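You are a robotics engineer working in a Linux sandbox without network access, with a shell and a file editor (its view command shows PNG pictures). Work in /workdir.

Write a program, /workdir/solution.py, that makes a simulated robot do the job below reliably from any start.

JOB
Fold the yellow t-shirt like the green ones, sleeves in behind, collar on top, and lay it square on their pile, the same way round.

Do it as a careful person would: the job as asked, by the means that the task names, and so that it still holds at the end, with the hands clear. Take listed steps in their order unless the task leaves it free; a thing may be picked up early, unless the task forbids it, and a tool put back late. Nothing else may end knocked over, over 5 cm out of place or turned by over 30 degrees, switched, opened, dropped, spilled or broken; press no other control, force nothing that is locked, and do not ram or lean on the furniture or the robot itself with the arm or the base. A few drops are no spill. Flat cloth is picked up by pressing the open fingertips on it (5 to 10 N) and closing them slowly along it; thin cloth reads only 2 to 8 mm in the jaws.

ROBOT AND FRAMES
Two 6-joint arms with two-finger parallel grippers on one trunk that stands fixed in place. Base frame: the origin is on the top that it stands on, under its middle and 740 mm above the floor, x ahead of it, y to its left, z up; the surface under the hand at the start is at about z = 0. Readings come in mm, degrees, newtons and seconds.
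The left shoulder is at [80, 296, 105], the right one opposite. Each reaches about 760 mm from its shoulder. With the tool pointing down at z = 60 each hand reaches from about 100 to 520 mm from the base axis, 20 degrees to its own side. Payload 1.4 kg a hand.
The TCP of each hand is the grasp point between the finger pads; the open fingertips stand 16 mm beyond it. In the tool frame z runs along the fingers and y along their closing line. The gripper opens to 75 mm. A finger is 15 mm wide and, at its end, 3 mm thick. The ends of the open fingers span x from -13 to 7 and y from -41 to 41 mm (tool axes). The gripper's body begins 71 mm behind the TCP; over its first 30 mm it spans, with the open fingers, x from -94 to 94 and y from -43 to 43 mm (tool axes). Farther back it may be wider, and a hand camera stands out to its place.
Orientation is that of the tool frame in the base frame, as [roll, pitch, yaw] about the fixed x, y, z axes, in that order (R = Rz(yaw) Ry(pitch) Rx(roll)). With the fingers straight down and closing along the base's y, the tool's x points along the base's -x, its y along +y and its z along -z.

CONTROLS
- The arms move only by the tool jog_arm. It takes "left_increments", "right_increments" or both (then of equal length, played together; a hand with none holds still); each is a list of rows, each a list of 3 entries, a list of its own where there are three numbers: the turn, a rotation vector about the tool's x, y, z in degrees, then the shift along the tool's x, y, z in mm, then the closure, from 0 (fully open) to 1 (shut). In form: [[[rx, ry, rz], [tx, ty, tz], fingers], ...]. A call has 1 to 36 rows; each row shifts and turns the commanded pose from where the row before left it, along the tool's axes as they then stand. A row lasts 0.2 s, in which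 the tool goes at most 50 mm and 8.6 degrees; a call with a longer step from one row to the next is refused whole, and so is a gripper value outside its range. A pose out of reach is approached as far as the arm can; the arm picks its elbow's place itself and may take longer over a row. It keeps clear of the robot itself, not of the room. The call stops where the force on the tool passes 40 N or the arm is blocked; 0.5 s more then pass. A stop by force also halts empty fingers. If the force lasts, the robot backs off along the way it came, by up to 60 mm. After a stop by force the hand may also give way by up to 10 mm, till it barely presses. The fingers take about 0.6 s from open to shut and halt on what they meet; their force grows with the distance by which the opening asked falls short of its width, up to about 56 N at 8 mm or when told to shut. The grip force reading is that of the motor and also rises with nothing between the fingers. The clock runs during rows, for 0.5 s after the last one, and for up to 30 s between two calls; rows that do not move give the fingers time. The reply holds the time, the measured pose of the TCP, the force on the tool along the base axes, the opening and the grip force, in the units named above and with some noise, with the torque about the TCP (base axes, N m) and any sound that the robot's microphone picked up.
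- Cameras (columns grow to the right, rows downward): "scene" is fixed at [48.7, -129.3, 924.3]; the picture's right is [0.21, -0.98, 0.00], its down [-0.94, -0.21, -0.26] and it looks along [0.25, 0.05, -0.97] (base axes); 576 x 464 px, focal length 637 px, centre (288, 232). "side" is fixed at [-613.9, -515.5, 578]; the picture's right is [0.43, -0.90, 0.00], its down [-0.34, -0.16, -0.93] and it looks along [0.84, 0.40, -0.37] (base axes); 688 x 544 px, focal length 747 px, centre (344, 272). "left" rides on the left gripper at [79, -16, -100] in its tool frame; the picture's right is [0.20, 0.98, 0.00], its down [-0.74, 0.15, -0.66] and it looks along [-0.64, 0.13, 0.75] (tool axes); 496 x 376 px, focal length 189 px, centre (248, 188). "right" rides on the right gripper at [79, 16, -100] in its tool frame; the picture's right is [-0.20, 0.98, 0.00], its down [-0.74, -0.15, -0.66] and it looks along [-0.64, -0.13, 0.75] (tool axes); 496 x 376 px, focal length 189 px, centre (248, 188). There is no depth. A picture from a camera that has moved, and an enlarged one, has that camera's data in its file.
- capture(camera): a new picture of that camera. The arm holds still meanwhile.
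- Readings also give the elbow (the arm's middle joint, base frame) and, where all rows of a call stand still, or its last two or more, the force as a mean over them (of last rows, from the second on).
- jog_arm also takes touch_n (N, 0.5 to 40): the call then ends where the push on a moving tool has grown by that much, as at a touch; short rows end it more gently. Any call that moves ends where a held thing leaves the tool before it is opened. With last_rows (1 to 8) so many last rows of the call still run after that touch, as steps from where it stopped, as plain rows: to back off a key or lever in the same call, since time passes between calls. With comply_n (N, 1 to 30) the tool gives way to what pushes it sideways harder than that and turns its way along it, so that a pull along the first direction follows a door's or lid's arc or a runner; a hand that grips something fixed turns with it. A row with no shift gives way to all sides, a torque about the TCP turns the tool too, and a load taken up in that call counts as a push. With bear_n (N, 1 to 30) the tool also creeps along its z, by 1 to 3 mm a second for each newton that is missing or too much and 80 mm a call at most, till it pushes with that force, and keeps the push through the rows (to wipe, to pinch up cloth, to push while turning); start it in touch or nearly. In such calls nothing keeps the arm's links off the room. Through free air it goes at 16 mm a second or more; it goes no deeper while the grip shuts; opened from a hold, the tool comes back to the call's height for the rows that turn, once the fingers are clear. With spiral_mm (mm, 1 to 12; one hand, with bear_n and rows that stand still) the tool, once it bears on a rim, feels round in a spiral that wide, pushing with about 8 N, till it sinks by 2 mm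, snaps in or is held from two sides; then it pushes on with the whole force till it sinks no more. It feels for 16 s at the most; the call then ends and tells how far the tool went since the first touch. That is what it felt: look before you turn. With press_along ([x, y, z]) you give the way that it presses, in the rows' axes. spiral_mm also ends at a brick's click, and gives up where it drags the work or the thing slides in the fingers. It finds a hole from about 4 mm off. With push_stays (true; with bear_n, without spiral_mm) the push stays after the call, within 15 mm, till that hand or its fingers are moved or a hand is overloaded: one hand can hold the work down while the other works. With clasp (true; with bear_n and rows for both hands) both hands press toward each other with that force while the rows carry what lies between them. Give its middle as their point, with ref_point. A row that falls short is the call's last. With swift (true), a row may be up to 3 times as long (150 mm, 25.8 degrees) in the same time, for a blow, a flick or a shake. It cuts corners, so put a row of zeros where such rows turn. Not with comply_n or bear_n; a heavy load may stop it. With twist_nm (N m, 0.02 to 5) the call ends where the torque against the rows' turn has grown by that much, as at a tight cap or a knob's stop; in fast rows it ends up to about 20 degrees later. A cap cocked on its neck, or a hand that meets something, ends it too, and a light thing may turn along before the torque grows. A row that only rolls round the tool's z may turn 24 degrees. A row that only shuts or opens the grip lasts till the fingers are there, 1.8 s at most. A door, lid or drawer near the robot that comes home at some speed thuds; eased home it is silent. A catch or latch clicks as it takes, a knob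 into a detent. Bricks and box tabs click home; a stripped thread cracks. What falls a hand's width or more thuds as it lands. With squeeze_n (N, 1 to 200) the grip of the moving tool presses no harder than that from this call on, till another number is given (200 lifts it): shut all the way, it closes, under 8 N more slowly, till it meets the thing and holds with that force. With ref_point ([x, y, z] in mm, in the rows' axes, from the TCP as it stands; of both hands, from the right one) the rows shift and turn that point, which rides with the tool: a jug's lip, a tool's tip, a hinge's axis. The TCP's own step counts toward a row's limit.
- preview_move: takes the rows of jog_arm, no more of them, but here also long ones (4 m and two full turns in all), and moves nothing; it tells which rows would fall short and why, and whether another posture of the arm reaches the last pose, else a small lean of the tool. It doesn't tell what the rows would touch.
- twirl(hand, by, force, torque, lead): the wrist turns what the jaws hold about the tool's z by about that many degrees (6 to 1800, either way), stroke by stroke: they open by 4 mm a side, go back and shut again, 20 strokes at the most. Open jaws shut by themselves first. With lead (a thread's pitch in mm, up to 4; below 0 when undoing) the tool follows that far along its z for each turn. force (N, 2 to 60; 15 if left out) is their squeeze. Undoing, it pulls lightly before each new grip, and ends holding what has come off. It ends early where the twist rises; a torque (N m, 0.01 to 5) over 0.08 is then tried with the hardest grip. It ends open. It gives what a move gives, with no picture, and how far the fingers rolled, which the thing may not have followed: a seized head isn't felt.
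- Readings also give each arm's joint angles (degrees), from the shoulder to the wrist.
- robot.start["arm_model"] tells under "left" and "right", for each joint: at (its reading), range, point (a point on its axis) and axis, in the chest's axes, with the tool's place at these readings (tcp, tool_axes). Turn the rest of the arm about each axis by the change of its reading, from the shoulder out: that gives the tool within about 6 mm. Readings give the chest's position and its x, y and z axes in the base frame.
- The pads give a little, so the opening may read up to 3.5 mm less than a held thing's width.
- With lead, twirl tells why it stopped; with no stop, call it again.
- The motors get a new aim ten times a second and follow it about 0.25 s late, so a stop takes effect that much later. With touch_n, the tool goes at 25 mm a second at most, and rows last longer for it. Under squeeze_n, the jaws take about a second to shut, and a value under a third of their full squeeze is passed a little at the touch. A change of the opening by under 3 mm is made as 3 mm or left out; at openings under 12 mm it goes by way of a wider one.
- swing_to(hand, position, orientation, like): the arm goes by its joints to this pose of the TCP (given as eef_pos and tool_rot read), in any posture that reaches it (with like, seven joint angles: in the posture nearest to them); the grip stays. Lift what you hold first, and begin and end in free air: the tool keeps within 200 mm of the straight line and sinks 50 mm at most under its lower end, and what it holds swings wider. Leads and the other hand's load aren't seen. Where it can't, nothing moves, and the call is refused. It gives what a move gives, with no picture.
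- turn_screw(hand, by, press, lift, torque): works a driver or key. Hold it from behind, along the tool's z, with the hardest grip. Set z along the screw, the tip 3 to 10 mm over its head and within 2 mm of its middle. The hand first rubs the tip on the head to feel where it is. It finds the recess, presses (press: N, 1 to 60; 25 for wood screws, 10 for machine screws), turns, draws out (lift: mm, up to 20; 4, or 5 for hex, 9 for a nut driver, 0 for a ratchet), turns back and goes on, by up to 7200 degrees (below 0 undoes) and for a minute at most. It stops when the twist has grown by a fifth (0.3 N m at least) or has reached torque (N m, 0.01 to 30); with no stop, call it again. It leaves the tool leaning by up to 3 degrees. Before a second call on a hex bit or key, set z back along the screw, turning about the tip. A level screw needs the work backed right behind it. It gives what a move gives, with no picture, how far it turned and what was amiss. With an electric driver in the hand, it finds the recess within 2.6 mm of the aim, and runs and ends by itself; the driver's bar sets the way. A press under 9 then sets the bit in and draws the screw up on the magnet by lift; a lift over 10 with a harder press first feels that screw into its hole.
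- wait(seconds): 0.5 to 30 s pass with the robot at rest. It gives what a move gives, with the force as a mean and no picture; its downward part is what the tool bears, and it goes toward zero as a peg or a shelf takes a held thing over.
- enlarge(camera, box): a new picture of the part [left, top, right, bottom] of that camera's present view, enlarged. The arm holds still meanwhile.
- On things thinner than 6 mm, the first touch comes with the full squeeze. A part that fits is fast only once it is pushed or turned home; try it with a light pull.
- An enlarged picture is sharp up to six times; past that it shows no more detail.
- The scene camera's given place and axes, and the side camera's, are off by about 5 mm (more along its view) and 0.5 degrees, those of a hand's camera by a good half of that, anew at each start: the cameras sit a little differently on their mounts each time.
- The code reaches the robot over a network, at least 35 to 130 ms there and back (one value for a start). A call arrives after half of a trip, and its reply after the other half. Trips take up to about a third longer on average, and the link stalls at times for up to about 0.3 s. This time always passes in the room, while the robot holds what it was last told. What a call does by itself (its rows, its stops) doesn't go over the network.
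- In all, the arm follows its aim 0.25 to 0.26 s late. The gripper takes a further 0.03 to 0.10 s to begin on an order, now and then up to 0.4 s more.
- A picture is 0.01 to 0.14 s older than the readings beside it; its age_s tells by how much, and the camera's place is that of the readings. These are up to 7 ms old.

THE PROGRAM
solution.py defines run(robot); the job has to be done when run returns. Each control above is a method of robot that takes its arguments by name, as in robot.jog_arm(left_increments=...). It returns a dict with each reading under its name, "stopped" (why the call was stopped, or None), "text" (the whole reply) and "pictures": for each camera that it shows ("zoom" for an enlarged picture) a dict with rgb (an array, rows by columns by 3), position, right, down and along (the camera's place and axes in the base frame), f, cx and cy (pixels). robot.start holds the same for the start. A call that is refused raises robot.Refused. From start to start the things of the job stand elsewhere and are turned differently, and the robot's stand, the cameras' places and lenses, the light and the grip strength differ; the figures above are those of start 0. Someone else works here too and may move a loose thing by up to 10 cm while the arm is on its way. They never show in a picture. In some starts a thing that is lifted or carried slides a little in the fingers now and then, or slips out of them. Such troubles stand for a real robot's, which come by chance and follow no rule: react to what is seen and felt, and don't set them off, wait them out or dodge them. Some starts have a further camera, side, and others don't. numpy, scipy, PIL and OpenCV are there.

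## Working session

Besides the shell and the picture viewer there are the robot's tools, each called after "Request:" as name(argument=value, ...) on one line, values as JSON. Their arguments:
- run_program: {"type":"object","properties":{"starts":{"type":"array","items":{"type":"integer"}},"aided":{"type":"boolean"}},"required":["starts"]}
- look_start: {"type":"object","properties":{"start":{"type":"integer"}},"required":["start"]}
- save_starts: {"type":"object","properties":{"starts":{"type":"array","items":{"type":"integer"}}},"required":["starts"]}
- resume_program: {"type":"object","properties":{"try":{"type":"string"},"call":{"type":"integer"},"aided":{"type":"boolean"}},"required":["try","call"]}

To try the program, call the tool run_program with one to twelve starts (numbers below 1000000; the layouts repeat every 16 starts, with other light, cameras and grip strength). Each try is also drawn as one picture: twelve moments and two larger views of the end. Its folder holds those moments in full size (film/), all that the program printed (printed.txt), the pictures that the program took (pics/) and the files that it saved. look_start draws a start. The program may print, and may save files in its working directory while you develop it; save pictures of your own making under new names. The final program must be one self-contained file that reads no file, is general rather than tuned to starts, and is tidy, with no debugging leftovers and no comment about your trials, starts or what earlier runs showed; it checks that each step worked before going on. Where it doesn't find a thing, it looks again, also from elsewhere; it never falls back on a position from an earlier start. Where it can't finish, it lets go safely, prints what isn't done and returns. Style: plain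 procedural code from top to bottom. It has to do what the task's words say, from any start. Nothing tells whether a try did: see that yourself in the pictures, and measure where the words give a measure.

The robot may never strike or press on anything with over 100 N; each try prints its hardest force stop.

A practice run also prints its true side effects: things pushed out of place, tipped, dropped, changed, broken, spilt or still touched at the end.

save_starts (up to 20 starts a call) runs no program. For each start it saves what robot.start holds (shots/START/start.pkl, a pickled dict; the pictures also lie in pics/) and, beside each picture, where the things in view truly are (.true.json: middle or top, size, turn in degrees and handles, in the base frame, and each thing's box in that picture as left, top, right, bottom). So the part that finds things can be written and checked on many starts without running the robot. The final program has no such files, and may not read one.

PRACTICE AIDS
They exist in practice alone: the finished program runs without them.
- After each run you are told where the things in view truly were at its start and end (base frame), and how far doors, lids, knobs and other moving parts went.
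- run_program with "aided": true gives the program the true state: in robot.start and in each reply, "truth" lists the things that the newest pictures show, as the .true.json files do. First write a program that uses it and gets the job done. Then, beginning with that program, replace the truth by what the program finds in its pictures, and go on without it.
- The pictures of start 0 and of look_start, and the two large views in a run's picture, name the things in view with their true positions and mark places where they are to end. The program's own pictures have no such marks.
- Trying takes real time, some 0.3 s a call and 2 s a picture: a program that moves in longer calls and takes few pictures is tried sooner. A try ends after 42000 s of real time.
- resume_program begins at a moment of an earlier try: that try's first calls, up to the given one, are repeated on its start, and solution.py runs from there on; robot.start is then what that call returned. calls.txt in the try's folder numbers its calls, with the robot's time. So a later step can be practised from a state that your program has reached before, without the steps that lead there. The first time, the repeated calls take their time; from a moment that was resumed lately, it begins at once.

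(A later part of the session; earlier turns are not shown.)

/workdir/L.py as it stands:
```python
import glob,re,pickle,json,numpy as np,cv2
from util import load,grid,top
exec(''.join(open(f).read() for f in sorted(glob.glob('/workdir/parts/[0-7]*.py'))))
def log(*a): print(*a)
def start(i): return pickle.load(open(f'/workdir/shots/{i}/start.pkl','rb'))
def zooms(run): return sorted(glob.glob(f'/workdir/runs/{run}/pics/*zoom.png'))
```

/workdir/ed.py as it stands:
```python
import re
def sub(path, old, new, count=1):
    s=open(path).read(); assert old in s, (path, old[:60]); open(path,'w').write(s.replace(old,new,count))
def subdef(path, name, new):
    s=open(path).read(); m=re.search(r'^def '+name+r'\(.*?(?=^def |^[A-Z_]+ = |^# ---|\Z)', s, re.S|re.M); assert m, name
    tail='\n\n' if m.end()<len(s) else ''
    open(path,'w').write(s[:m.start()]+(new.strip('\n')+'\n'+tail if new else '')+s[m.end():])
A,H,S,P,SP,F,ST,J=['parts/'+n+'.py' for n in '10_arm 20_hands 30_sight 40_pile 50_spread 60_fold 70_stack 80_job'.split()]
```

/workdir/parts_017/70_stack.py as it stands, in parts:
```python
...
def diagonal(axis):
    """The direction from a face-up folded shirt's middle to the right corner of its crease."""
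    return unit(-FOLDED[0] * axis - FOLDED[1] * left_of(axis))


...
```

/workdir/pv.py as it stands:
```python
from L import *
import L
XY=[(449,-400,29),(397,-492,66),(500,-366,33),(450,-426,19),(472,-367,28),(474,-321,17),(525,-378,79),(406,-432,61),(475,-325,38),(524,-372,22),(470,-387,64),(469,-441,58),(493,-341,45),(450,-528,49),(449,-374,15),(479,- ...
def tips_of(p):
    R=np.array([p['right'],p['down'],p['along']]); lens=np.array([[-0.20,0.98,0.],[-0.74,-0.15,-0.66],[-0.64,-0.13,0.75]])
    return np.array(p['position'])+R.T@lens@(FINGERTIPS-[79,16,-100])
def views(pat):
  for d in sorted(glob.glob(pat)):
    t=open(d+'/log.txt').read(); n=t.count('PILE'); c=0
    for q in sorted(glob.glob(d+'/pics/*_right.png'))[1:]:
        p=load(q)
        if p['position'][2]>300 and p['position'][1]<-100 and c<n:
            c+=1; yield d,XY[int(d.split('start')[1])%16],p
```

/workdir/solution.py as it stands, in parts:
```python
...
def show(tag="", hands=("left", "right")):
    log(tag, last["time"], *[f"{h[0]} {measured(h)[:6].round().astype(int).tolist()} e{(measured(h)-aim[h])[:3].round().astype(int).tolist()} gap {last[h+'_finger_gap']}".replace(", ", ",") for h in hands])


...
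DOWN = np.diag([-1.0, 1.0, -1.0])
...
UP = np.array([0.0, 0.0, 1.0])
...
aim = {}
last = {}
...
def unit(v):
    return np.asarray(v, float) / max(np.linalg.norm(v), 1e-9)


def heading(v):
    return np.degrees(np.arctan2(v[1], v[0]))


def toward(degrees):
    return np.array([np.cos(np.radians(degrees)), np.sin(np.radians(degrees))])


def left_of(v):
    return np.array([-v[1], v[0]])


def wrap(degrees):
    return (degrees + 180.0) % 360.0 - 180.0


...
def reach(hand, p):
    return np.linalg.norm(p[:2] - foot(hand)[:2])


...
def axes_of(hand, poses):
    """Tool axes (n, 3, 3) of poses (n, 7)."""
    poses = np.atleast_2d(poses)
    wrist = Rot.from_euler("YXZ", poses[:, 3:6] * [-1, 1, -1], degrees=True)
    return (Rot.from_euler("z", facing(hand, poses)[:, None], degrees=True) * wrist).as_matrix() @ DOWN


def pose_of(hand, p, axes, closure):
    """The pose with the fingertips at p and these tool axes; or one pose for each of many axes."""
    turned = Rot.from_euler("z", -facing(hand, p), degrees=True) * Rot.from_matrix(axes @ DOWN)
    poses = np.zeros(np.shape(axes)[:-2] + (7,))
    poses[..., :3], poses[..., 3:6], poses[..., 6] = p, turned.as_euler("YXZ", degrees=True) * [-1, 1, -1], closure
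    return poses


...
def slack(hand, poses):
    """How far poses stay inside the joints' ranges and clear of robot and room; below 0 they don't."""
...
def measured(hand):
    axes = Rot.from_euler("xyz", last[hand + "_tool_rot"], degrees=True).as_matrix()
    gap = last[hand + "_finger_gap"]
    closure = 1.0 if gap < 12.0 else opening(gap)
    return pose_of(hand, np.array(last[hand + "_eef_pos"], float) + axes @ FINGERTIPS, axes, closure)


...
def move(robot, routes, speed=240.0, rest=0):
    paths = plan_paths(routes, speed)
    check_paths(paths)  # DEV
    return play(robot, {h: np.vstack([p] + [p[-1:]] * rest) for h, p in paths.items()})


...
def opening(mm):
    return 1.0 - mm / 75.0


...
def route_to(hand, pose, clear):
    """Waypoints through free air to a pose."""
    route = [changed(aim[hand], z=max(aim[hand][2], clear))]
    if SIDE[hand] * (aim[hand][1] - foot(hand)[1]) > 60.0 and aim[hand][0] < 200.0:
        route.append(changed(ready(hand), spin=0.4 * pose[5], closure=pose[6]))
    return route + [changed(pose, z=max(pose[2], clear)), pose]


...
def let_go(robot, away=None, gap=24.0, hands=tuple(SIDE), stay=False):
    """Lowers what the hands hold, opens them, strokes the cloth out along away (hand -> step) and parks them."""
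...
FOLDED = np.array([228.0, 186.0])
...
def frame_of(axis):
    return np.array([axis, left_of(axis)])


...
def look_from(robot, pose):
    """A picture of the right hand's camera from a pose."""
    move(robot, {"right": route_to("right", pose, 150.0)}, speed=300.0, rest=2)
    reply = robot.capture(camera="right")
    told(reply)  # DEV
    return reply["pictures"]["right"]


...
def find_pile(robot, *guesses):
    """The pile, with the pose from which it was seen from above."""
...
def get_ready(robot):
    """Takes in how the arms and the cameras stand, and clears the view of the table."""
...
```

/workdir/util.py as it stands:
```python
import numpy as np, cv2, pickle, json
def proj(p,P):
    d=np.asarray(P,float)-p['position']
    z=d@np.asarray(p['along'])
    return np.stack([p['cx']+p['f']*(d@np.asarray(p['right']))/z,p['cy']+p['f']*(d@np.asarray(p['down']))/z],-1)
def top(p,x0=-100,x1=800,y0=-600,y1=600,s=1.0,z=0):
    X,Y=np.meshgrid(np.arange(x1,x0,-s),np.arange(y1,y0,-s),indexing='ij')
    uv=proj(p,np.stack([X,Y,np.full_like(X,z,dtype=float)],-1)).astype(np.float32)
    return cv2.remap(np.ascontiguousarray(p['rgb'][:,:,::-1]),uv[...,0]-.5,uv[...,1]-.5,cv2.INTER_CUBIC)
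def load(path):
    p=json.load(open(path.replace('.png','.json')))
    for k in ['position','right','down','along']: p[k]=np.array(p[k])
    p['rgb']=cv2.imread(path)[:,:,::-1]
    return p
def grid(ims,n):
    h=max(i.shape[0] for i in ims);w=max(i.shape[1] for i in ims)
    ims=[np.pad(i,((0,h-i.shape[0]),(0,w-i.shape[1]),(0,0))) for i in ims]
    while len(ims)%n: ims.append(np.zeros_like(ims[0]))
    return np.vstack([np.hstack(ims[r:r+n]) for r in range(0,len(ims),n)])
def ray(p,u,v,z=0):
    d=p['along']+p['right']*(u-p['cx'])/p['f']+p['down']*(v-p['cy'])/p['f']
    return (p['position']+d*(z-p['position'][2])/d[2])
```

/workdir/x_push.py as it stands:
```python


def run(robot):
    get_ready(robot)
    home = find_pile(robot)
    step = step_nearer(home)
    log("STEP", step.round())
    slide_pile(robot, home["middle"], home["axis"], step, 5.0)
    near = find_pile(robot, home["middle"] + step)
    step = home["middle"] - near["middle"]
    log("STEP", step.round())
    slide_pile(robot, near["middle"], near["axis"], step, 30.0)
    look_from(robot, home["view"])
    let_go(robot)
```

```bash
cd /workdir && cat > parts/65_slide.py <<'E'


# ---------------------------------------------------------------- bringing the pile within reach
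# A pile that stands too far off for the left hand is slid nearer with two fingertips, and put back afterwards.
# It runs straight when it is pushed square to an edge, or by a corner along its diagonal.

FAR, NEAR = 766.0, 745.0
STRAIGHT = np.array([0.0, 36.0, 90.0])


def left_reach(middle, axis):
    """How far the left hand has to reach to lay a shirt on a pile that stands so."""
    return max(reach("left", middle + np.array(place) @ frame_of(axis)) for place in ((-105.0, 62.0), (75.0, 62.0)))


def push_for(middle, axis, step, lead):
    """How to slide a pile by a step, with the fingertips leading by about so many degrees: a cost and the first touch."""
    way, frame = unit(step), frame_of(axis)
    beside, line = np.outer([27.0, -27.0], left_of(way)), frame @ way + 1e-6
    a, b = middle + beside + np.outer(((-0.5 * np.sign(line) * FOLDED - beside @ frame.T) / line).max(1), way)
    leads, rolls, flips = np.array([(k, roll, flip) for k in np.arange(-35.0, 26.0, 5.0) for roll in np.arange(-18.0, 19.0, 3.0) for flip in (0.0, 180.0)]).T
    turns = Rot.from_euler("ZXY", np.stack([np.full(len(leads), heading(a - b) - 90.0), rolls, -leads], 1), degrees=True)
    axes = (turns * Rot.from_rotvec(np.outer(flips, UP), degrees=True)).as_matrix() @ DOWN
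    poses = [pose_of("right", np.array([*(0.5 * (a + b) + shift), 20.0]), axes, max(opening(np.linalg.norm(a - b)), 0.0))
             for shift in (np.zeros(2), -40.0 * way, step + 10.0 * way)]
    cost = np.abs(lead - leads) + 0.12 * rolls ** 2 + 0.02 * np.abs(poses[0][:, 5])
    cost -= 20.0 * np.minimum(np.min([slack("right", some) for some in poses], axis=0), 0.0)
    return cost.min(), poses[0][np.argmin(cost)]


def step_nearer(pile):
    """The step by which the pile is best slid nearer."""
    middle, axis, found = pile["middle"], pile["axis"], []
    for way in toward(heading(axis) + STRAIGHT).T:
        step = way * next((k for k in np.arange(20.0, 400.0, 10.0) if left_reach(middle + k * way, axis) < NEAR), 400.0)
        cost = push_for(middle, axis, step, 5.0)[0] + 2.0 * push_for(middle + step, axis, -step, 15.0)[0]
        found.append((cost + 0.5 * np.linalg.norm(step) + 2.0 * max(290.0 - reach("right", middle + step), 0.0), step))
    return min(found, key=lambda f: f[0])[1]


def slide_pile(robot, middle, axis, step, lead):
    """Slides the pile by a step. The fingertips feel for the table and then keep just above it, at the lowest shirt."""
    touch = push_for(middle, axis, step, lead)[1]
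    axes, way, length = axes_of("right", touch)[0], unit(step), np.linalg.norm(step)
    run_up = 35.0 + 40.0 * max(-axes[:2, 2] @ way, 0.0)

    def at(along, z, lag=0.0):
        return pose_of("right", np.array([*(touch[:2] + along * way), z]) + lag, axes, touch[6])

    if not move(robot, {"right": route_to("right", at(-run_up, 40.0), 130.0)}, speed=300.0):
        return
    lag = np.append(0.5 * (aim["right"] - measured("right"))[:2], 0.0)
    move(robot, {"right": [at(-run_up, -8.0, lag)]}, speed=100.0)
    show("  felt", ["right"])  # DEV
    height, lag[2] = min(measured("right")[2], 16.0) + 6.0, 5.0
    stations = np.linspace(15.0 - run_up, length, int((length + run_up) / 22.0) + 2)
    for along in [-run_up, *stations]:
        if not move(robot, {"right": [at(along, height, lag)]}, speed=120.0):
            break
        log("   ", round(along), (measured("right") - at(along, height))[:6].round().astype(int).tolist(), lag.round(), np.round(last["right_force"]))  # DEV
        lag = np.clip(lag + 0.6 * (at(along, height) - measured("right"))[:3], -22.0, 22.0)
    along = (measured("right") - touch)[:2] @ way
    move(robot, {"right": [at(along - run_up, 30.0), at(along - run_up, 130.0)]})
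E
sed -i 's/near\["axis"\], step, 30.0/near["axis"], step, 15.0/' x_push.py
cat parts/*.py x_push.py > solution.py; python - <<E
from L import *
from pv import XY
import time
for k in range(16):
    x,y,hd=XY[k]; p={'middle':np.array([x,y],float),'axis':toward(hd)}
    if left_reach(p['middle'],p['axis'])<FAR-12: continue
    t=time.time(); s=step_nearer(p); t=time.time()-t
    out=''
    for m,st,ld in ((p['middle'],s,5.),(p['middle']+s,-s,15.)):
        c,q=push_for(m,p['axis'],st,ld); ax=axes_of('right',q)[0]
        out+=f' | c{c:.0f} {q[:6].round().astype(int).tolist()} gap {75*(1-q[6]):.0f} lead {np.degrees(np.arctan2(ax[:2,2]@unit(st),-ax[2,2])):.0f} dz {ax[2,1]*75*(1-q[6]):.0f}'
    print(k,round(left_reach(p['middle'],p['axis'])),'d',round(np.linalg.norm(s)),'dir',round(heading(s)-hd),(p['middle']+s).round(),out.replace(', ',','),round(t,1))
E
```

```text
1 895 d 160 dir 36 [ 364. -335.]  | c27 [422,-611,20,18,-10,36] gap 54 lead -20 dz 3 | c2 [339,-217,20,-1,-15,-85] gap 54 lead 15 dz -0 0.0
3 780 d 40 dir 90 [ 437. -388.]  | c25 [480,-514,20,15,-6,44] gap 54 lead -15 dz 6 | c1 [407,-300,20,5,-14,70] gap 54 lead 15 dz 0 0.0
6 860 d 120 dir 36 [ 474. -269.]  | c51 [576,-488,20,32,-18,42] gap 54 lead -35 dz 8 | c2 [423,-159,20,1,-15,86] gap 54 lead 15 dz 0 0.0
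7 830 d 90 dir 36 [ 395. -343.]  | c15 [421,-552,20,8,0,48] gap 54 lead -5 dz 6 | c2 [380,-222,20,-2,-15,-83] gap 54 lead 15 dz -0 0.1
9 777 d 40 dir 90 [ 509. -335.]  | c40 [559,-458,20,24,-19,48] gap 54 lead -30 dz 6 | c1 [474,-249,20,4,-14,75] gap 54 lead 15 dz -0 0.0
10 815 d 80 dir 36 [ 456. -308.]  | c25 [491,-506,20,14,-9,54] gap 54 lead -15 dz 6 | c2 [435,-189,20,-2,-15,-84] gap 54 lead 15 dz 0 0.0
11 852 d 120 dir 36 [ 461. -321.]  | c30 [477,-562,20,17,-13,53] gap 54 lead -20 dz 6 | c2 [452,-200,20,-3,-15,-80] gap 54 lead 15 dz -0 0.0
13 909 d 190 dir 36 [ 467. -339.]  | c40 [439,-649,20,24,-20,50] gap 54 lead -30 dz 6 | c2 [477,-218,20,-4,-14,106] gap 54 lead 15 dz 0 0.0
15 767 d 30 dir 36 [ 481. -334.]  | c2 [471,-485,20,-2,5,-111] gap 54 lead 5 dz -0 | c2 [490,-213,20,-4,-14,106] gap 54 lead 15 dz -0 0.1
```

Request:
run_program(starts=[65,67,70,71,73,74,75,77,79], aided=true)

```text
start 65: the program ran to its end; ended at 57 s after 43 calls; force stops 0; side effects: none; picture: runs/032_start65/film.png
truly, at the start (base frame, mm): yellow stamped t-shirt middle [228.0, -173.0, 30.0], its own corners (two of the hem, then the upper outer ends) [[195.0, -189.0, 2.0], [161.0, -141.0, 2.0], [174.0, -181.0, 23.0], [252.0, -148.0, 2.0]], the middle of its top edge [207.0, -104.0, 2.0], 21% lying open; folded green t-shirt middle [397.0, -492.0, 31.0], turned -24.0 degrees; folded green t-shirt middle [397.0, -480.0, 10.0], turned -27.0 degrees
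truly, at the end (base frame, mm): yellow stamped t-shirt middle [234.0, -172.0, 25.0], its own corners (two of the hem, then the upper outer ends) [[195.0, -190.0, 2.0], [163.0, -142.0, 2.0], [176.0, -182.0, 23.0], [253.0, -150.0, 1.0]], the middle of its top edge [209.0, -103.0, 2.0], 21% lying open; folded green t-shirt middle [395.0, -495.0, 31.0], turned -33.0 degrees; folded green t-shirt middle [391.0, -458.0, 10.0], turned -26.0 degrees

start 67: the program ran to its end; ended at 47 s after 34 calls; force stops 0; side effects: none; picture: runs/032_start67/film.png
truly, at the start (base frame, mm): yellow stamped t-shirt middle [228.0, -173.0, 30.0], its own corners (two of the hem, then the upper outer ends) [[195.0, -189.0, 2.0], [161.0, -141.0, 2.0], [174.0, -181.0, 23.0], [252.0, -148.0, 2.0]], the middle of its top edge [207.0, -104.0, 2.0], 21% lying open; folded green t-shirt middle [450.0, -426.0, 31.0], turned -71.0 degrees; folded green t-shirt middle [453.0, -417.0, 10.0], turned -73.0 degrees
truly, at the end (base frame, mm): yellow stamped t-shirt middle [228.0, -173.0, 30.0], its own corners (two of the hem, then the upper outer ends) [[195.0, -189.0, 2.0], [161.0, -141.0, 2.0], [174.0, -181.0, 23.0], [252.0, -148.0, 2.0]], the middle of its top edge [207.0, -104.0, 2.0], 21% lying open; folded green t-shirt middle [455.0, -432.0, 31.0], turned -71.0 degrees; folded green t-shirt middle [461.0, -415.0, 10.0], turned -71.0 degrees

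start 70: the program ran to its end; ended at 55 s after 44 calls; force stops 0; side effects: none; picture: runs/032_start70/film.png
truly, at the start (base frame, mm): yellow stamped t-shirt middle [228.0, -173.0, 30.0], its own corners (two of the hem, then the upper outer ends) [[195.0, -189.0, 2.0], [161.0, -141.0, 2.0], [174.0, -181.0, 23.0], [252.0, -148.0, 2.0]], the middle of its top edge [207.0, -104.0, 2.0], 21% lying open; folded green t-shirt middle [525.0, -378.0, 31.0], turned -11.0 degrees; folded green t-shirt middle [524.0, -370.0, 10.0], turned -14.0 degrees
truly, at the end (base frame, mm): yellow stamped t-shirt middle [228.0, -173.0, 30.0], its own corners (two of the hem, then the upper outer ends) [[195.0, -189.0, 2.0], [161.0, -141.0, 2.0], [174.0, -181.0, 23.0], [252.0, -148.0, 2.0]], the middle of its top edge [207.0, -104.0, 2.0], 21% lying open; folded green t-shirt middle [518.0, -389.0, 31.0], turned -34.0 degrees; folded green t-shirt middle [511.0, -365.0, 10.0], turned -32.0 degrees

start 71: the program ran to its end; ended at 49 s after 36 calls; force stops 0; side effects: none; picture: runs/032_start71/film.png
truly, at the start (base frame, mm): yellow stamped t-shirt middle [228.0, -173.0, 30.0], its own corners (two of the hem, then the upper outer ends) [[195.0, -189.0, 2.0], [161.0, -141.0, 2.0], [174.0, -181.0, 23.0], [252.0, -148.0, 2.0]], the middle of its top edge [207.0, -104.0, 2.0], 21% lying open; folded green t-shirt middle [406.0, -432.0, 31.0], turned -29.0 degrees; folded green t-shirt middle [404.0, -417.0, 10.0], turned -31.0 degrees
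truly, at the end (base frame, mm): yellow stamped t-shirt middle [229.0, -174.0, 29.0], its own corners (two of the hem, then the upper outer ends) [[195.0, -189.0, 2.0], [161.0, -141.0, 2.0], [174.0, -181.0, 23.0], [253.0, -149.0, 2.0]], the middle of its top edge [208.0, -104.0, 2.0], 21% lying open; folded green t-shirt middle [393.0, -433.0, 31.0], turned -42.0 degrees; folded green t-shirt middle [398.0, -432.0, 10.0], turned -43.0 degrees

start 73: the program ran to its end; ended at 47 s after 37 calls; force stops 0; side effects: none; picture: runs/032_start73/film.png
truly, at the start (base frame, mm): yellow stamped t-shirt middle [228.0, -173.0, 30.0], its own corners (two of the hem, then the upper outer ends) [[195.0, -189.0, 2.0], [161.0, -141.0, 2.0], [174.0, -181.0, 23.0], [252.0, -148.0, 2.0]], the middle of its top edge [207.0, -104.0, 2.0], 21% lying open; folded green t-shirt middle [524.0, -372.0, 31.0], turned -68.0 degrees; folded green t-shirt middle [528.0, -362.0, 10.0], turned -71.0 degrees
truly, at the end (base frame, mm): yellow stamped t-shirt middle [228.0, -173.0, 30.0], its own corners (two of the hem, then the upper outer ends) [[195.0, -189.0, 2.0], [161.0, -141.0, 2.0], [174.0, -181.0, 23.0], [252.0, -148.0, 2.0]], the middle of its top edge [207.0, -104.0, 2.0], 21% lying open

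start 74: the program ran to its end; ended at 43 s after 34 calls; force stops 0; side effects: none; picture: runs/032_start74/film.png
truly, at the start (base frame, mm): yellow stamped t-shirt middle [228.0, -173.0, 30.0], its own corners (two of the hem, then the upper outer ends) [[195.0, -189.0, 2.0], [161.0, -141.0, 2.0], [174.0, -181.0, 23.0], [252.0, -148.0, 2.0]], the middle of its top edge [207.0, -104.0, 2.0], 21% lying open; folded green t-shirt middle [470.0, -387.0, 31.0], turned -26.0 degrees; folded green t-shirt middle [469.0, -374.0, 10.0], turned -28.0 degrees
truly, at the end (base frame, mm): yellow stamped t-shirt middle [228.0, -173.0, 30.0], its own corners (two of the hem, then the upper outer ends) [[195.0, -189.0, 2.0], [161.0, -141.0, 2.0], [174.0, -181.0, 23.0], [252.0, -148.0, 2.0]], the middle of its top edge [207.0, -104.0, 2.0], 21% lying open; folded green t-shirt middle [475.0, -390.0, 31.0], turned -32.0 degrees; folded green t-shirt middle [473.0, -379.0, 10.0], turned -28.0 degrees

start 75: the program ran to its end; ended at 48 s after 38 calls; force stops 0; side effects: none; picture: runs/032_start75/film.png
truly, at the start (base frame, mm): yellow stamped t-shirt middle [228.0, -173.0, 30.0], its own corners (two of the hem, then the upper outer ends) [[195.0, -189.0, 2.0], [161.0, -141.0, 2.0], [174.0, -181.0, 23.0], [252.0, -148.0, 2.0]], the middle of its top edge [207.0, -104.0, 2.0], 21% lying open; folded green t-shirt middle [469.0, -441.0, 31.0], turned -32.0 degrees; folded green t-shirt middle [468.0, -425.0, 10.0], turned -35.0 degrees
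truly, at the end (base frame, mm): yellow stamped t-shirt middle [228.0, -173.0, 30.0], its own corners (two of the hem, then the upper outer ends) [[195.0, -189.0, 2.0], [161.0, -141.0, 2.0], [174.0, -181.0, 23.0], [252.0, -148.0, 2.0]], the middle of its top edge [207.0, -104.0, 2.0], 21% lying open; folded green t-shirt middle [458.0, -450.0, 31.0], turned -47.0 degrees; folded green t-shirt middle [463.0, -434.0, 10.0], turned -43.0 degrees

start 77: the program ran to its end; ended at 56 s after 48 calls; force stops 0; side effects: none; picture: runs/032_start77/film.png
truly, at the start (base frame, mm): yellow stamped t-shirt middle [228.0, -173.0, 30.0], its own corners (two of the hem, then the upper outer ends) [[195.0, -189.0, 2.0], [161.0, -141.0, 2.0], [174.0, -181.0, 23.0], [252.0, -148.0, 2.0]], the middle of its top edge [207.0, -104.0, 2.0], 21% lying open; folded green t-shirt middle [450.0, -528.0, 31.0], turned -41.0 degrees; folded green t-shirt middle [453.0, -515.0, 10.0], turned -43.0 degrees
truly, at the end (base frame, mm): yellow stamped t-shirt middle [228.0, -173.0, 30.0], its own corners (two of the hem, then the upper outer ends) [[195.0, -189.0, 2.0], [161.0, -141.0, 2.0], [174.0, -181.0, 23.0], [252.0, -148.0, 2.0]], the middle of its top edge [207.0, -104.0, 2.0], 21% lying open; folded green t-shirt middle [441.0, -519.0, 31.0], turned -58.0 degrees; folded green t-shirt middle [453.0, -520.0, 10.0], turned -57.0 degrees

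start 79: the program ran to its end; ended at 40 s after 28 calls; force stops 0; side effects: none; picture: runs/032_start79/film.png
truly, at the start (base frame, mm): yellow stamped t-shirt middle [228.0, -173.0, 30.0], its own corners (two of the hem, then the upper outer ends) [[195.0, -189.0, 2.0], [161.0, -141.0, 2.0], [174.0, -181.0, 23.0], [252.0, -148.0, 2.0]], the middle of its top edge [207.0, -104.0, 2.0], 21% lying open; folded green t-shirt middle [479.0, -364.0, 31.0], turned -40.0 degrees; folded green t-shirt middle [482.0, -350.0, 10.0], turned -42.0 degrees
truly, at the end (base frame, mm): yellow stamped t-shirt middle [228.0, -173.0, 30.0], its own corners (two of the hem, then the upper outer ends) [[195.0, -189.0, 2.0], [161.0, -141.0, 2.0], [174.0, -181.0, 23.0], [252.0, -148.0, 2.0]], the middle of its top edge [207.0, -104.0, 2.0], 21% lying open; folded green t-shirt middle [487.0, -364.0, 31.0], turned -46.0 degrees; folded green t-shirt middle [487.0, -350.0, 10.0], turned -45.0 degrees
```

```bash
cd /workdir; for k in 65 70 73 77; do echo "== $k"; grep -v "truth\|PILE\|corner" runs/032_start$k/log.txt | cut -c1-120; done
```

```text
== 65
   green [397.0, -492.0, 31.0] 66.0 0
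   green [397.0, -480.0, 10.0] 63.0 0
STEP [-34. 146.]
  felt 17.3 r [433,-644,6,18,-8,32] e[-8,15,14] gap 54.5
    -49 [-1, 6, 1, 1, 1, -1] [ 3. -5.  5.] [-6.  7. -2.]
    -34 [3, -7, -4, 2, 1, -1] [ 3. -9.  5.] [ 10. -10.   3.]
    -15 [6, -11, -4, 0, 1, -1] [ 2. -5.  7.] [10. -9.  0.]
    3 [-6, 2, -1, -2, 1, -1] [-2.  2.  9.] [ 9. -8.  1.]
    21 [0, -2, 0, -1, 0, -1] [ 2.  1. 10.] [ 9. -8.  2.]
    40 [0, -3, 2, -1, 0, -1] [ 2.  2. 10.] [ 8. -7.  1.]
    58 [2, -3, 3, 0, 0, -1] [2. 4. 8.] [ 7. -8.  1.]
    77 [1, -2, 2, 0, 0, -1] [0. 6. 7.] [ 7. -6.  1.]
    95 [2, -3, 2, 0, 0, -1] [-0.  7.  5.] [ 8. -7.  3.]
    113 [2, -3, 2, 1, -1, -1] [-1.  9.  4.] [ 7. -4.  2.]
    132 [2, -2, 1, 1, -1, -1] [-3. 10.  3.] [ 7. -6.  2.]
    150 [3, -2, 1, 1, -1, -1] [-4. 11.  2.] [ 7. -5.  2.]
   green [370.0, -331.0, 31.0] 62.0 0
   green [375.0, -335.0, 10.0] 62.0 0
STEP [  28. -159.]
  felt 38.4 r [348,-176,7,-3,-15,-76] e[-3,-4,15] gap 52.3
    -35 [4, 1, -1, 0, 0, 0] [6. 4. 5.] [-3. -3. -3.]
    -20 [4, 7, 0, -1, 0, 2] [3. 4. 6.] [ 6.  6. -0.]
    0 [-4, 1, 1, -2, 0, 1] [ 1. -1.  6.] [6. 6. 0.]
    20 [0, 2, 1, -1, 0, 1] [ 4. -1.  5.] [6. 6. 1.]
    40 [1, 2, 1, -1, 0, 1] [ 3. -2.  4.] [ 6.  6. -0.]
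    60 [2, 2, 2, -1, 1, 1] [ 3. -4.  4.] [5. 5. 3.]
    81 [2, 2, 4, -1, 1, 1] [ 2. -5.  3.] [6. 5. 3.]
    101 [2, 3, 5, 0, 1, 1] [ 0. -6.  0.] [5. 6. 6.]
    121 [1, 2, 6, 0, 1, 1] [-1. -8. -2.] [6. 6. 7.]
    141 [1, 2, 6, 1, 1, 1] [-2. -9. -6.] [ 4.  8. 10.]
    161 [2, 3, 7, 1, 1, 1] [ -2. -10.  -9.] [ 2.  7. 11.]
   green [395.0, -495.0, 31.0] 57.0 0
   green [391.0, -458.0, 10.0] 64.0 0
== 70
   green [525.0, -378.0, 31.0] 79.0 0
   green [524.0, -370.0, 10.0] 76.0 0
STEP [-58. 116.]
  felt 19.0 r [616,-535,19,38,-11,40] e[-5,11,27] gap 53.6
    -58 [-1, 5, 4, 2, 1, 0] [ 1. -4.  5.] [-11.   6.  -1.]
    -43 [8, -6, 16, 3, 1, -1] [ 2. -7.  2.] [-13.   4.  -3.]
    -24 [6, -16, -1, 2, 0, -2] [-3. -4. -7.] [12. -7.  4.]
    -4 [5, -11, -1, 3, -1, -1] [-6.  6. -7.] [13. -6.  2.]
    15 [0, -1, -2, 2, -1, -1] [-9. 13. -6.] [11. -5.  2.]
    34 [1, 0, -2, 2, -1, -1] [-10.  13.  -5.] [11. -5.  1.]
    53 [0, 2, -2, 2, -1, 0] [-10.  13.  -4.] [11. -5.  1.]
    72 [-1, 2, -3, 1, -1, 0] [-10.  12.  -2.] [11. -4.  0.]
    92 [0, 1, -3, 1, -1, -1] [-9. 11. -1.] [10. -3.  0.]
    111 [0, 3, -4, 1, -1, 0] [-9. 11.  1.] [10. -2. -1.]
    130 [1, 3, -2, 1, 0, 0] [-9.  9.  3.] [10. -2. -0.]
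   green [481.0, -236.0, 31.0] 72.0 0
   green [484.0, -246.0, 10.0] 71.0 0
STEP [  55. -137.]
  felt 38.7 r [426,-98,5,1,-14,88] e[-3,4,13] gap 54.4
    -35 [-1, 2, 0, 0, 1, 0] [ 1. -1.  5.] [-4. -3. -3.]
    -20 [-2, 3, 0, -1, 1, 1] [ 2. -3.  5.] [ 0.  2. -1.]
    -1 [-1, 0, 1, -1, 1, 1] [ 3. -5.  5.] [5. 4. 1.]
    17 [-2, 1, 1, -1, 1, 1] [ 4. -4.  5.] [8. 4. 1.]
    36 [-2, 2, 1, -1, 1, 1] [ 5. -5.  4.] [5. 3. 1.]
    54 [-2, -1, 0, -1, 1, 1] [ 6. -6.  4.] [-1.  1. -0.]
    73 [-3, -1, 1, -2, 1, 1] [ 7. -6.  4.] [-6. -0. -3.]
    92 [-1, -1, 6, -1, 1, 0] [ 9. -6.  3.] [-10.  -2.  -1.]
    110 [0, 0, 7, 0, 1, 0] [10. -5. -0.] [-12.  -2.  -0.]
    129 [1, 4, 7, 0, 1, 1] [ 9. -5. -5.] [-12.   1.   2.]
    147 [0, 7, 7, 0, 1, 1] [ 9. -7. -9.] [-12.   3.   3.]
   green [518.0, -389.0, 31.0] 56.0 0
   green [511.0, -365.0, 10.0] 58.0 0
== 73
   green [524.0, -372.0, 31.0] 22.0 0
   green [528.0, -362.0, 10.0] 19.0 0
STEP [-15.  48.]
  felt 15.7 r [566,-504,0,25,-25,45] e[-16,7,8] gap 54.4
    -58 [-9, 3, -5, 2, 0, -1] [ 3. -3.  5.] [12. -2.  4.]
    -43 [9, -8, 7, 4, 1, -1] [ 8. -5.  8.] [-9.  0. -2.]
    -24 [10, -3, 5, 2, 1, -1] [ 3. -0.  4.] [-6.  0. -1.]
    -6 [6, -9, 5, 2, 0, -1] [-3.  1.  0.] [13. -4.  4.]
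    13 [2, -3, -1, 1, -1, -1] [-7.  7. -3.] [12. -2.  3.]
    31 [3, -2, -1, 2, -1, -1] [-8.  8. -2.] [12. -2.  2.]
    50 [3, -1, -1, 2, -1, -1] [-10.   9.  -1.] [13. -3.  2.]
   green [496.0, -291.0, 31.0] 21.0 0
   green [505.0, -301.0, 10.0] 19.0 0
STEP [ 32. -80.]
  felt 33.3 r [455,-161,6,0,-14,91] e[-4,4,14] gap 54.0
    -35 [3, 4, -1, 0, 1, 0] [ 6. -1.  5.] [-7. -2. -3.]
    -20 [2, -1, -2, 0, 1, 1] [ 4. -3.  6.] [-1.  0. -1.]
    -2 [-1, -2, -1, -1, 1, 1] [ 3. -3.  7.] [-0. -1. -2.]
    15 [-4, 1, 0, -2, 1, 1] [ 3. -1.  7.] [-7. -0. -3.]
    33 [-1, 0, 6, -1, 1, 1] [ 6. -2.  7.] [-9. -0. -2.]
    51 [-3, 1, 8, -1, 1, 1] [ 7. -2.  4.] [-11.  -1.  -1.]
    69 [-1, 3, 9, -1, 1, 1] [ 8. -2. -1.] [-13.   1.   2.]
    86 [-2, 7, 9, -1, 2, 1] [ 9. -4. -6.] [-14.   2.   3.]
   green [525.0, -357.0, 31.0] 21.0 0
   green [514.0, -318.0, 10.0] 19.0 0
== 77
   green [450.0, -528.0, 31.0] 49.0 0
   green [453.0, -515.0, 10.0] 47.0 0
STEP [ 13. 180.]
  felt 15.1 r [424,-684,6,22,-14,45] e[-12,10,14] gap 54.2
    -52 [-7, 6, -3, 1, 0, -1] [ 3. -3.  5.] [-8.  5. -2.]
    -37 [1, -2, -2, 1, 1, -1] [ 7. -6.  7.] [ 3. -2. -1.]
    -17 [7, -4, -4, 0, 1, -1] [ 6. -5.  8.] [-0. -2. -3.]
    3 [-1, -3, -2, -1, 1, -1] [ 2. -3. 11.] [10. -8.  1.]
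    22 [-1, -4, 2, -1, 0, -1] [ 3. -1. 12.] [10. -8.  2.]
    42 [0, -4, 2, -1, 0, -1] [ 3.  1. 11.] [10. -7.  2.]
    62 [1, -3, 3, -1, 0, -1] [3. 3. 9.] [ 9. -6.  1.]
    81 [2, -3, 3, 0, 0, -1] [3. 5. 8.] [ 9. -6.  2.]
    101 [2, -3, 3, 0, -1, -1] [1. 7. 6.] [10. -6.  2.]
    121 [3, -2, 3, 1, -1, -1] [-0.  9.  4.] [ 9. -5.  2.]
    141 [2, -2, 2, 1, -1, -1] [-2. 10.  3.] [ 8. -5.  2.]
    160 [2, -2, 2, 1, -1, -1] [-3. 11.  1.] [ 8. -4.  3.]
    180 [4, -2, 1, 2, -1, -1] [-5. 12.  0.] [ 8. -4.  1.]
   green [474.0, -334.0, 31.0] 42.0 0
   green [479.0, -343.0, 10.0] 44.0 0
STEP [ -20. -187.]
  felt 37.2 r [483,-174,5,-1,-14,-84] e[-2,4,13] gap 55.2
    -35 [1, 4, -1, 0, 1, 1] [ 3. -0.  5.] [-7. -3. -3.]
    -20 [-3, 1, -6, -2, 1, 1] [ 3. -2.  5.] [12.  7. -1.]
    -1 [-2, 0, 0, -2, 1, 1] [ 4. -3.  9.] [11.  6.  1.]
    18 [0, 3, 0, -2, 1, 1] [ 5. -3. 10.] [12.  6.  1.]
    37 [3, 2, 2, -1, 1, 1] [ 5. -4. 10.] [11.  5.  1.]
    56 [1, 1, 0, -2, 1, 1] [ 4. -6.  8.] [10.  4.  0.]
    75 [0, 0, 0, -2, 1, 1] [ 3. -6.  8.] [9. 5. 1.]
    94 [0, 0, 1, -2, 1, 1] [ 3. -6.  8.] [10.  4. -1.]
    113 [1, 0, 0, -2, 1, 1] [ 3. -6.  8.] [10.  3.  2.]
    132 [1, 0, 0, -2, 1, 1] [ 2. -6.  7.] [10.  3.  1.]
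    151 [1, 0, 1, -1, 0, 1] [ 2. -6.  7.] [10.  3.  0.]
    169 [2, 0, 3, -1, 0, 1] [ 1. -6.  7.] [10.  4.  2.]
    188 [1, -1, 3, -1, 0, 0] [-0. -6.  5.] [10.  2.  3.]
   green [441.0, -519.0, 31.0] 32.0 0
   green [453.0, -520.0, 10.0] 33.0 0
```

```bash
cd /workdir && python - <<'E'
from ed import *
SL='parts/65_slide.py'
subdef(SL,'step_nearer','''def steps_home(middle, home):
    """The two pushes, square to its edges, that bring the pile back, in their better order; and their cost."""
    steps = [way * ((home["middle"] - middle) @ way) for way in frame_of(home["axis"])]
    steps = [step for step in steps if np.linalg.norm(step) > 14.0]
    orders = [(sum(push_for(middle + sum(order[:k]), home["axis"], step, 15.0)[0] for k, step in enumerate(order)), order)
              for order in (steps, steps[::-1])]
    return min(orders, key=lambda order: order[0])


def step_nearer(pile):
    """The step by which the pile is best slid nearer."""
    middle, axis, found = pile["middle"], pile["axis"], []
    for way in toward(heading(axis) + STRAIGHT).T:
        step = way * next((k for k in np.arange(20.0, 400.0, 10.0) if left_reach(middle + k * way, axis) < NEAR), 400.0)
        cost = push_for(middle, axis, step, 5.0)[0] + 2.0 * steps_home(middle + step, pile)[0]
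        found.append((cost + 0.5 * np.linalg.norm(step) + 2.0 * max(290.0 - reach("right", middle + step), 0.0), step))
    return min(found, key=lambda f: f[0])[1]
''')
sub(SL,'''height, lag[2] = min(measured("right")[2], 16.0) + 6.0, 5.0''','''height, lag[2] = min(measured("right")[2], 16.0) + 3.0, 2.0''')
sub(SL,'''        lag = np.clip(lag + 0.6 * (at(along, height) - measured("right"))[:3], -22.0, 22.0)''','''        off = (at(along, height) - measured("right"))[:3]
        lag = np.clip(lag + 0.6 * off + min(off[2] + 2.0, 0.0) * UP, -22.0, 22.0)''')
sub(SL,"int((length + run_up) / 22.0) + 2","int((length + run_up) / 20.0) + 1")
E
cat > x_push.py <<'E'


def run(robot):
    get_ready(robot)
    home = find_pile(robot)
    step = step_nearer(home)
    log("STEP", step.round())
    slide_pile(robot, home["middle"], home["axis"], step, 5.0)
    middle = find_pile(robot, home["middle"] + step)["middle"]
    for step in steps_home(middle, home)[1]:
        log("STEP", step.round())
        slide_pile(robot, middle, home["axis"], step, 15.0)
        middle = middle + step
    look_from(robot, home["view"])
    let_go(robot)
E
cat parts/*.py x_push.py > solution.py; cat > tq.py <<E
from L import *
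from pv import XY
import time
for k in range(16):
    x,y,hd=XY[k]; p={'middle':np.array([x,y],float),'axis':toward(hd)}
    if left_reach(p['middle'],p['axis'])<FAR-12: continue
    s=step_nearer(p); out=''; m=p['middle']
    for st,ld in [(s,5.)]+[(q,15.) for q in steps_home(m+s,p)[1]]:
        c,q=push_for(m,p['axis'],st,ld); ax=axes_of('right',q)[0]; m=m+st
        out+=f' | {np.linalg.norm(st):.0f}@{wrap(heading(st)-hd):.0f} c{c:.0f} {q[:2].round().astype(int).tolist()} lead {np.degrees(np.arctan2(ax[:2,2]@unit(st),-ax[2,2])):.0f} dz {ax[2,1]*75*(1-q[6]):.0f}'
    print(k,round(left_reach(p['middle'],p['axis'])),(p['middle']+s).round(),out.replace(', ',','))
E
python tq.py
```

```text
1 895 [ 364. -335.]  | 160@36 c27 [422,-611] lead -20 dz 3 | 94@-90 c0 [279,-298] lead 15 dz 0 | 129@-180 c21 [496,-270] lead -0 dz -6
3 780 [ 437. -388.]  | 40@90 c25 [480,-514] lead -15 dz 6 | 40@-90 c1 [407,-300] lead 15 dz 0
6 860 [ 474. -269.]  | 120@36 c51 [576,-488] lead -35 dz 8 | 97@-180 c31 [496,-157] lead -10 dz -6 | 71@-90 c0 [364,-347] lead 15 dz 0
7 830 [ 395. -343.]  | 90@36 c15 [421,-552] lead -5 dz 6 | 73@180 c10 [450,-243] lead 10 dz -6 | 53@-90 c3 [278,-361] lead 15 dz -3
9 777 [ 509. -335.]  | 40@90 c40 [559,-458] lead -30 dz 6 | 40@-90 c1 [474,-249] lead 15 dz -0
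10 815 [ 380. -343.]  | 100@90 c35 [554,-428] lead -30 dz 0 | 100@-90 c0 [297,-302] lead 15 dz 0
11 852 [ 342. -362.]  | 150@90 c36 [548,-490] lead -30 dz 3 | 150@-90 c1 [263,-312] lead 15 dz 0
13 909 [ 467. -339.]  | 190@36 c40 [439,-649] lead -30 dz 6 | 154@-180 c40 [541,-253] lead -20 dz -6 | 112@-90 c0 [296,-394] lead 15 dz 0
15 767 [ 456. -345.]  | 30@90 c35 [550,-424] lead -25 dz 6 | 30@-90 c1 [385,-285] lead 15 dz 0
```

```bash
cd /workdir && sed -i 's/2.0 \* max(290.0 - reach("right", middle + step), 0.0)/3.0 * max(255.0 - reach("right", middle + step), 0.0)/; s/+ 2.0 \* steps_home/+ 3.0 * steps_home/' parts/65_slide.py && python tq.py && cat parts/*.py x_push.py > solution.py
```

```text
1 895 [ 364. -335.]  | 160@36 c27 [422,-611] lead -20 dz 3 | 94@-90 c0 [279,-298] lead 15 dz 0 | 129@-180 c21 [496,-270] lead -0 dz -6
3 780 [ 437. -388.]  | 40@90 c25 [480,-514] lead -15 dz 6 | 40@-90 c1 [407,-300] lead 15 dz 0
6 860 [ 474. -269.]  | 120@36 c51 [576,-488] lead -35 dz 8 | 97@-180 c31 [496,-157] lead -10 dz -6 | 71@-90 c0 [364,-347] lead 15 dz 0
7 830 [ 395. -343.]  | 90@36 c15 [421,-552] lead -5 dz 6 | 73@180 c10 [450,-243] lead 10 dz -6 | 53@-90 c3 [278,-361] lead 15 dz -3
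9 777 [ 509. -335.]  | 40@90 c40 [559,-458] lead -30 dz 6 | 40@-90 c1 [474,-249] lead 15 dz -0
10 815 [ 380. -343.]  | 100@90 c35 [554,-428] lead -30 dz 0 | 100@-90 c0 [297,-302] lead 15 dz 0
11 852 [ 342. -362.]  | 150@90 c36 [548,-490] lead -30 dz 3 | 150@-90 c1 [263,-312] lead 15 dz 0
13 909 [ 292. -390.]  | 210@90 c40 [520,-589] lead -35 dz 0 | 210@-90 c1 [221,-329] lead 15 dz -0
15 767 [ 456. -345.]  | 30@90 c35 [550,-424] lead -25 dz 6 | 30@-90 c1 [385,-285] lead 15 dz 0
```

Request:
run_program(starts=[65,67,70,71,73,74,75,77])

```text
start 65: the program ran to its end; ended at 64 s after 51 calls; force stops 0; side effects: none; picture: runs/033_start65/film.png
truly, at the start (base frame, mm): yellow stamped t-shirt middle [228.0, -173.0, 30.0], its own corners (two of the hem, then the upper outer ends) [[195.0, -189.0, 2.0], [161.0, -141.0, 2.0], [174.0, -181.0, 23.0], [252.0, -148.0, 2.0]], the middle of its top edge [207.0, -104.0, 2.0], 21% lying open; folded green t-shirt middle [397.0, -492.0, 31.0], turned -24.0 degrees; folded green t-shirt middle [397.0, -480.0, 10.0], turned -27.0 degrees
truly, at the end (base frame, mm): yellow stamped t-shirt middle [233.0, -181.0, 26.0], its own corners (two of the hem, then the upper outer ends) [[196.0, -192.0, 2.0], [160.0, -151.0, 2.0], [178.0, -190.0, 20.0], [253.0, -148.0, 2.0]], the middle of its top edge [208.0, -108.0, 4.0], 21% lying open; folded green t-shirt middle [416.0, -502.0, 10.0], turned -23.0 degrees; folded green t-shirt middle [426.0, -510.0, 31.0], turned -19.0 degrees

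start 67: the program ran to its end; ended at 46 s after 32 calls; force stops 0; side effects: none; picture: runs/033_start67/film.png
truly, at the start (base frame, mm): yellow stamped t-shirt middle [228.0, -173.0, 30.0], its own corners (two of the hem, then the upper outer ends) [[195.0, -189.0, 2.0], [161.0, -141.0, 2.0], [174.0, -181.0, 23.0], [252.0, -148.0, 2.0]], the middle of its top edge [207.0, -104.0, 2.0], 21% lying open; folded green t-shirt middle [450.0, -426.0, 31.0], turned -71.0 degrees; folded green t-shirt middle [453.0, -417.0, 10.0], turned -73.0 degrees
truly, at the end (base frame, mm): yellow stamped t-shirt middle [228.0, -173.0, 30.0], its own corners (two of the hem, then the upper outer ends) [[195.0, -189.0, 2.0], [161.0, -141.0, 2.0], [174.0, -181.0, 23.0], [252.0, -148.0, 2.0]], the middle of its top edge [207.0, -104.0, 2.0], 21% lying open; folded green t-shirt middle [439.0, -429.0, 31.0], turned -74.0 degrees; folded green t-shirt middle [447.0, -411.0, 10.0], turned -73.0 degrees

start 70: the program ran to its end; ended at 64 s after 53 calls; force stops 0; side effects: none; picture: runs/033_start70/film.png
truly, at the start (base frame, mm): yellow stamped t-shirt middle [228.0, -173.0, 30.0], its own corners (two of the hem, then the upper outer ends) [[195.0, -189.0, 2.0], [161.0, -141.0, 2.0], [174.0, -181.0, 23.0], [252.0, -148.0, 2.0]], the middle of its top edge [207.0, -104.0, 2.0], 21% lying open; folded green t-shirt middle [525.0, -378.0, 31.0], turned -11.0 degrees; folded green t-shirt middle [524.0, -370.0, 10.0], turned -14.0 degrees
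truly, at the end (base frame, mm): yellow stamped t-shirt middle [228.0, -173.0, 30.0], its own corners (two of the hem, then the upper outer ends) [[195.0, -189.0, 2.0], [161.0, -141.0, 2.0], [174.0, -181.0, 23.0], [252.0, -148.0, 2.0]], the middle of its top edge [207.0, -104.0, 2.0], 21% lying open; folded green t-shirt middle [544.0, -394.0, 10.0], turned -12.0 degrees; folded green t-shirt middle [550.0, -408.0, 31.0], turned -12.0 degrees

start 71: the program ran to its end; ended at 55 s after 44 calls; force stops 0; side effects: none; picture: runs/033_start71/film.png
truly, at the start (base frame, mm): yellow stamped t-shirt middle [228.0, -173.0, 30.0], its own corners (two of the hem, then the upper outer ends) [[195.0, -189.0, 2.0], [161.0, -141.0, 2.0], [174.0, -181.0, 23.0], [252.0, -148.0, 2.0]], the middle of its top edge [207.0, -104.0, 2.0], 21% lying open; folded green t-shirt middle [406.0, -432.0, 31.0], turned -29.0 degrees; folded green t-shirt middle [404.0, -417.0, 10.0], turned -31.0 degrees
truly, at the end (base frame, mm): yellow stamped t-shirt middle [228.0, -173.0, 30.0], its own corners (two of the hem, then the upper outer ends) [[195.0, -189.0, 2.0], [161.0, -141.0, 2.0], [174.0, -181.0, 23.0], [252.0, -148.0, 2.0]], the middle of its top edge [207.0, -104.0, 2.0], 21% lying open; folded green t-shirt middle [400.0, -436.0, 10.0], turned -33.0 degrees; folded green t-shirt middle [411.0, -455.0, 31.0], turned -37.0 degrees

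start 73: the program ran to its end; ended at 44 s after 35 calls; force stops 0; side effects: none; picture: runs/033_start73/film.png
truly, at the start (base frame, mm): yellow stamped t-shirt middle [228.0, -173.0, 30.0], its own corners (two of the hem, then the upper outer ends) [[195.0, -189.0, 2.0], [161.0, -141.0, 2.0], [174.0, -181.0, 23.0], [252.0, -148.0, 2.0]], the middle of its top edge [207.0, -104.0, 2.0], 21% lying open; folded green t-shirt middle [524.0, -372.0, 31.0], turned -68.0 degrees; folded green t-shirt middle [528.0, -362.0, 10.0], turned -71.0 degrees
truly, at the end (base frame, mm): yellow stamped t-shirt middle [228.0, -173.0, 30.0], its own corners (two of the hem, then the upper outer ends) [[195.0, -189.0, 2.0], [161.0, -141.0, 2.0], [174.0, -181.0, 23.0], [252.0, -148.0, 2.0]], the middle of its top edge [207.0, -104.0, 2.0], 21% lying open

start 74: the program ran to its end; ended at 47 s after 39 calls; force stops 1, the hardest at 64 N; side effects: none; picture: runs/033_start74/film.png
truly, at the start (base frame, mm): yellow stamped t-shirt middle [228.0, -173.0, 30.0], its own corners (two of the hem, then the upper outer ends) [[195.0, -189.0, 2.0], [161.0, -141.0, 2.0], [174.0, -181.0, 23.0], [252.0, -148.0, 2.0]], the middle of its top edge [207.0, -104.0, 2.0], 21% lying open; folded green t-shirt middle [470.0, -387.0, 31.0], turned -26.0 degrees; folded green t-shirt middle [469.0, -374.0, 10.0], turned -28.0 degrees
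truly, at the end (base frame, mm): yellow stamped t-shirt middle [230.0, -178.0, 27.0], its own corners (two of the hem, then the upper outer ends) [[195.0, -190.0, 2.0], [160.0, -147.0, 2.0], [176.0, -187.0, 21.0], [252.0, -148.0, 2.0]], the middle of its top edge [207.0, -106.0, 3.0], 20% lying open; folded green t-shirt middle [478.0, -414.0, 31.0], turned -31.0 degrees; folded green t-shirt middle [477.0, -385.0, 10.0], turned -28.0 degrees

start 75: the program ran to its end; ended at 53 s after 44 calls; force stops 0; side effects: none; picture: runs/033_start75/film.png
truly, at the start (base frame, mm): yellow stamped t-shirt middle [228.0, -173.0, 30.0], its own corners (two of the hem, then the upper outer ends) [[195.0, -189.0, 2.0], [161.0, -141.0, 2.0], [174.0, -181.0, 23.0], [252.0, -148.0, 2.0]], the middle of its top edge [207.0, -104.0, 2.0], 21% lying open; folded green t-shirt middle [469.0, -441.0, 31.0], turned -32.0 degrees; folded green t-shirt middle [468.0, -425.0, 10.0], turned -35.0 degrees
truly, at the end (base frame, mm): yellow stamped t-shirt middle [228.0, -172.0, 30.0], its own corners (two of the hem, then the upper outer ends) [[195.0, -189.0, 2.0], [161.0, -141.0, 2.0], [174.0, -181.0, 23.0], [252.0, -148.0, 2.0]], the middle of its top edge [207.0, -104.0, 2.0], 20% lying open; folded green t-shirt middle [465.0, -470.0, 31.0], turned -41.0 degrees; folded green t-shirt middle [466.0, -441.0, 10.0], turned -37.0 degrees

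start 77: the program ran to its end; ended at 34 s after 23 calls; force stops 1, the hardest at 40 N; side effects: none; picture: runs/033_start77/film.png
truly, at the start (base frame, mm): yellow stamped t-shirt middle [228.0, -173.0, 30.0], its own corners (two of the hem, then the upper outer ends) [[195.0, -189.0, 2.0], [161.0, -141.0, 2.0], [174.0, -181.0, 23.0], [252.0, -148.0, 2.0]], the middle of its top edge [207.0, -104.0, 2.0], 21% lying open; folded green t-shirt middle [450.0, -528.0, 31.0], turned -41.0 degrees; folded green t-shirt middle [453.0, -515.0, 10.0], turned -43.0 degrees
truly, at the end (base frame, mm): yellow stamped t-shirt middle [228.0, -173.0, 30.0], its own corners (two of the hem, then the upper outer ends) [[195.0, -189.0, 2.0], [161.0, -141.0, 2.0], [174.0, -181.0, 23.0], [252.0, -148.0, 2.0]], the middle of its top edge [207.0, -104.0, 2.0], 21% lying open; folded green t-shirt middle [450.0, -528.0, 31.0], turned -41.0 degrees; folded green t-shirt middle [453.0, -514.0, 10.0], turned -43.0 degrees
```

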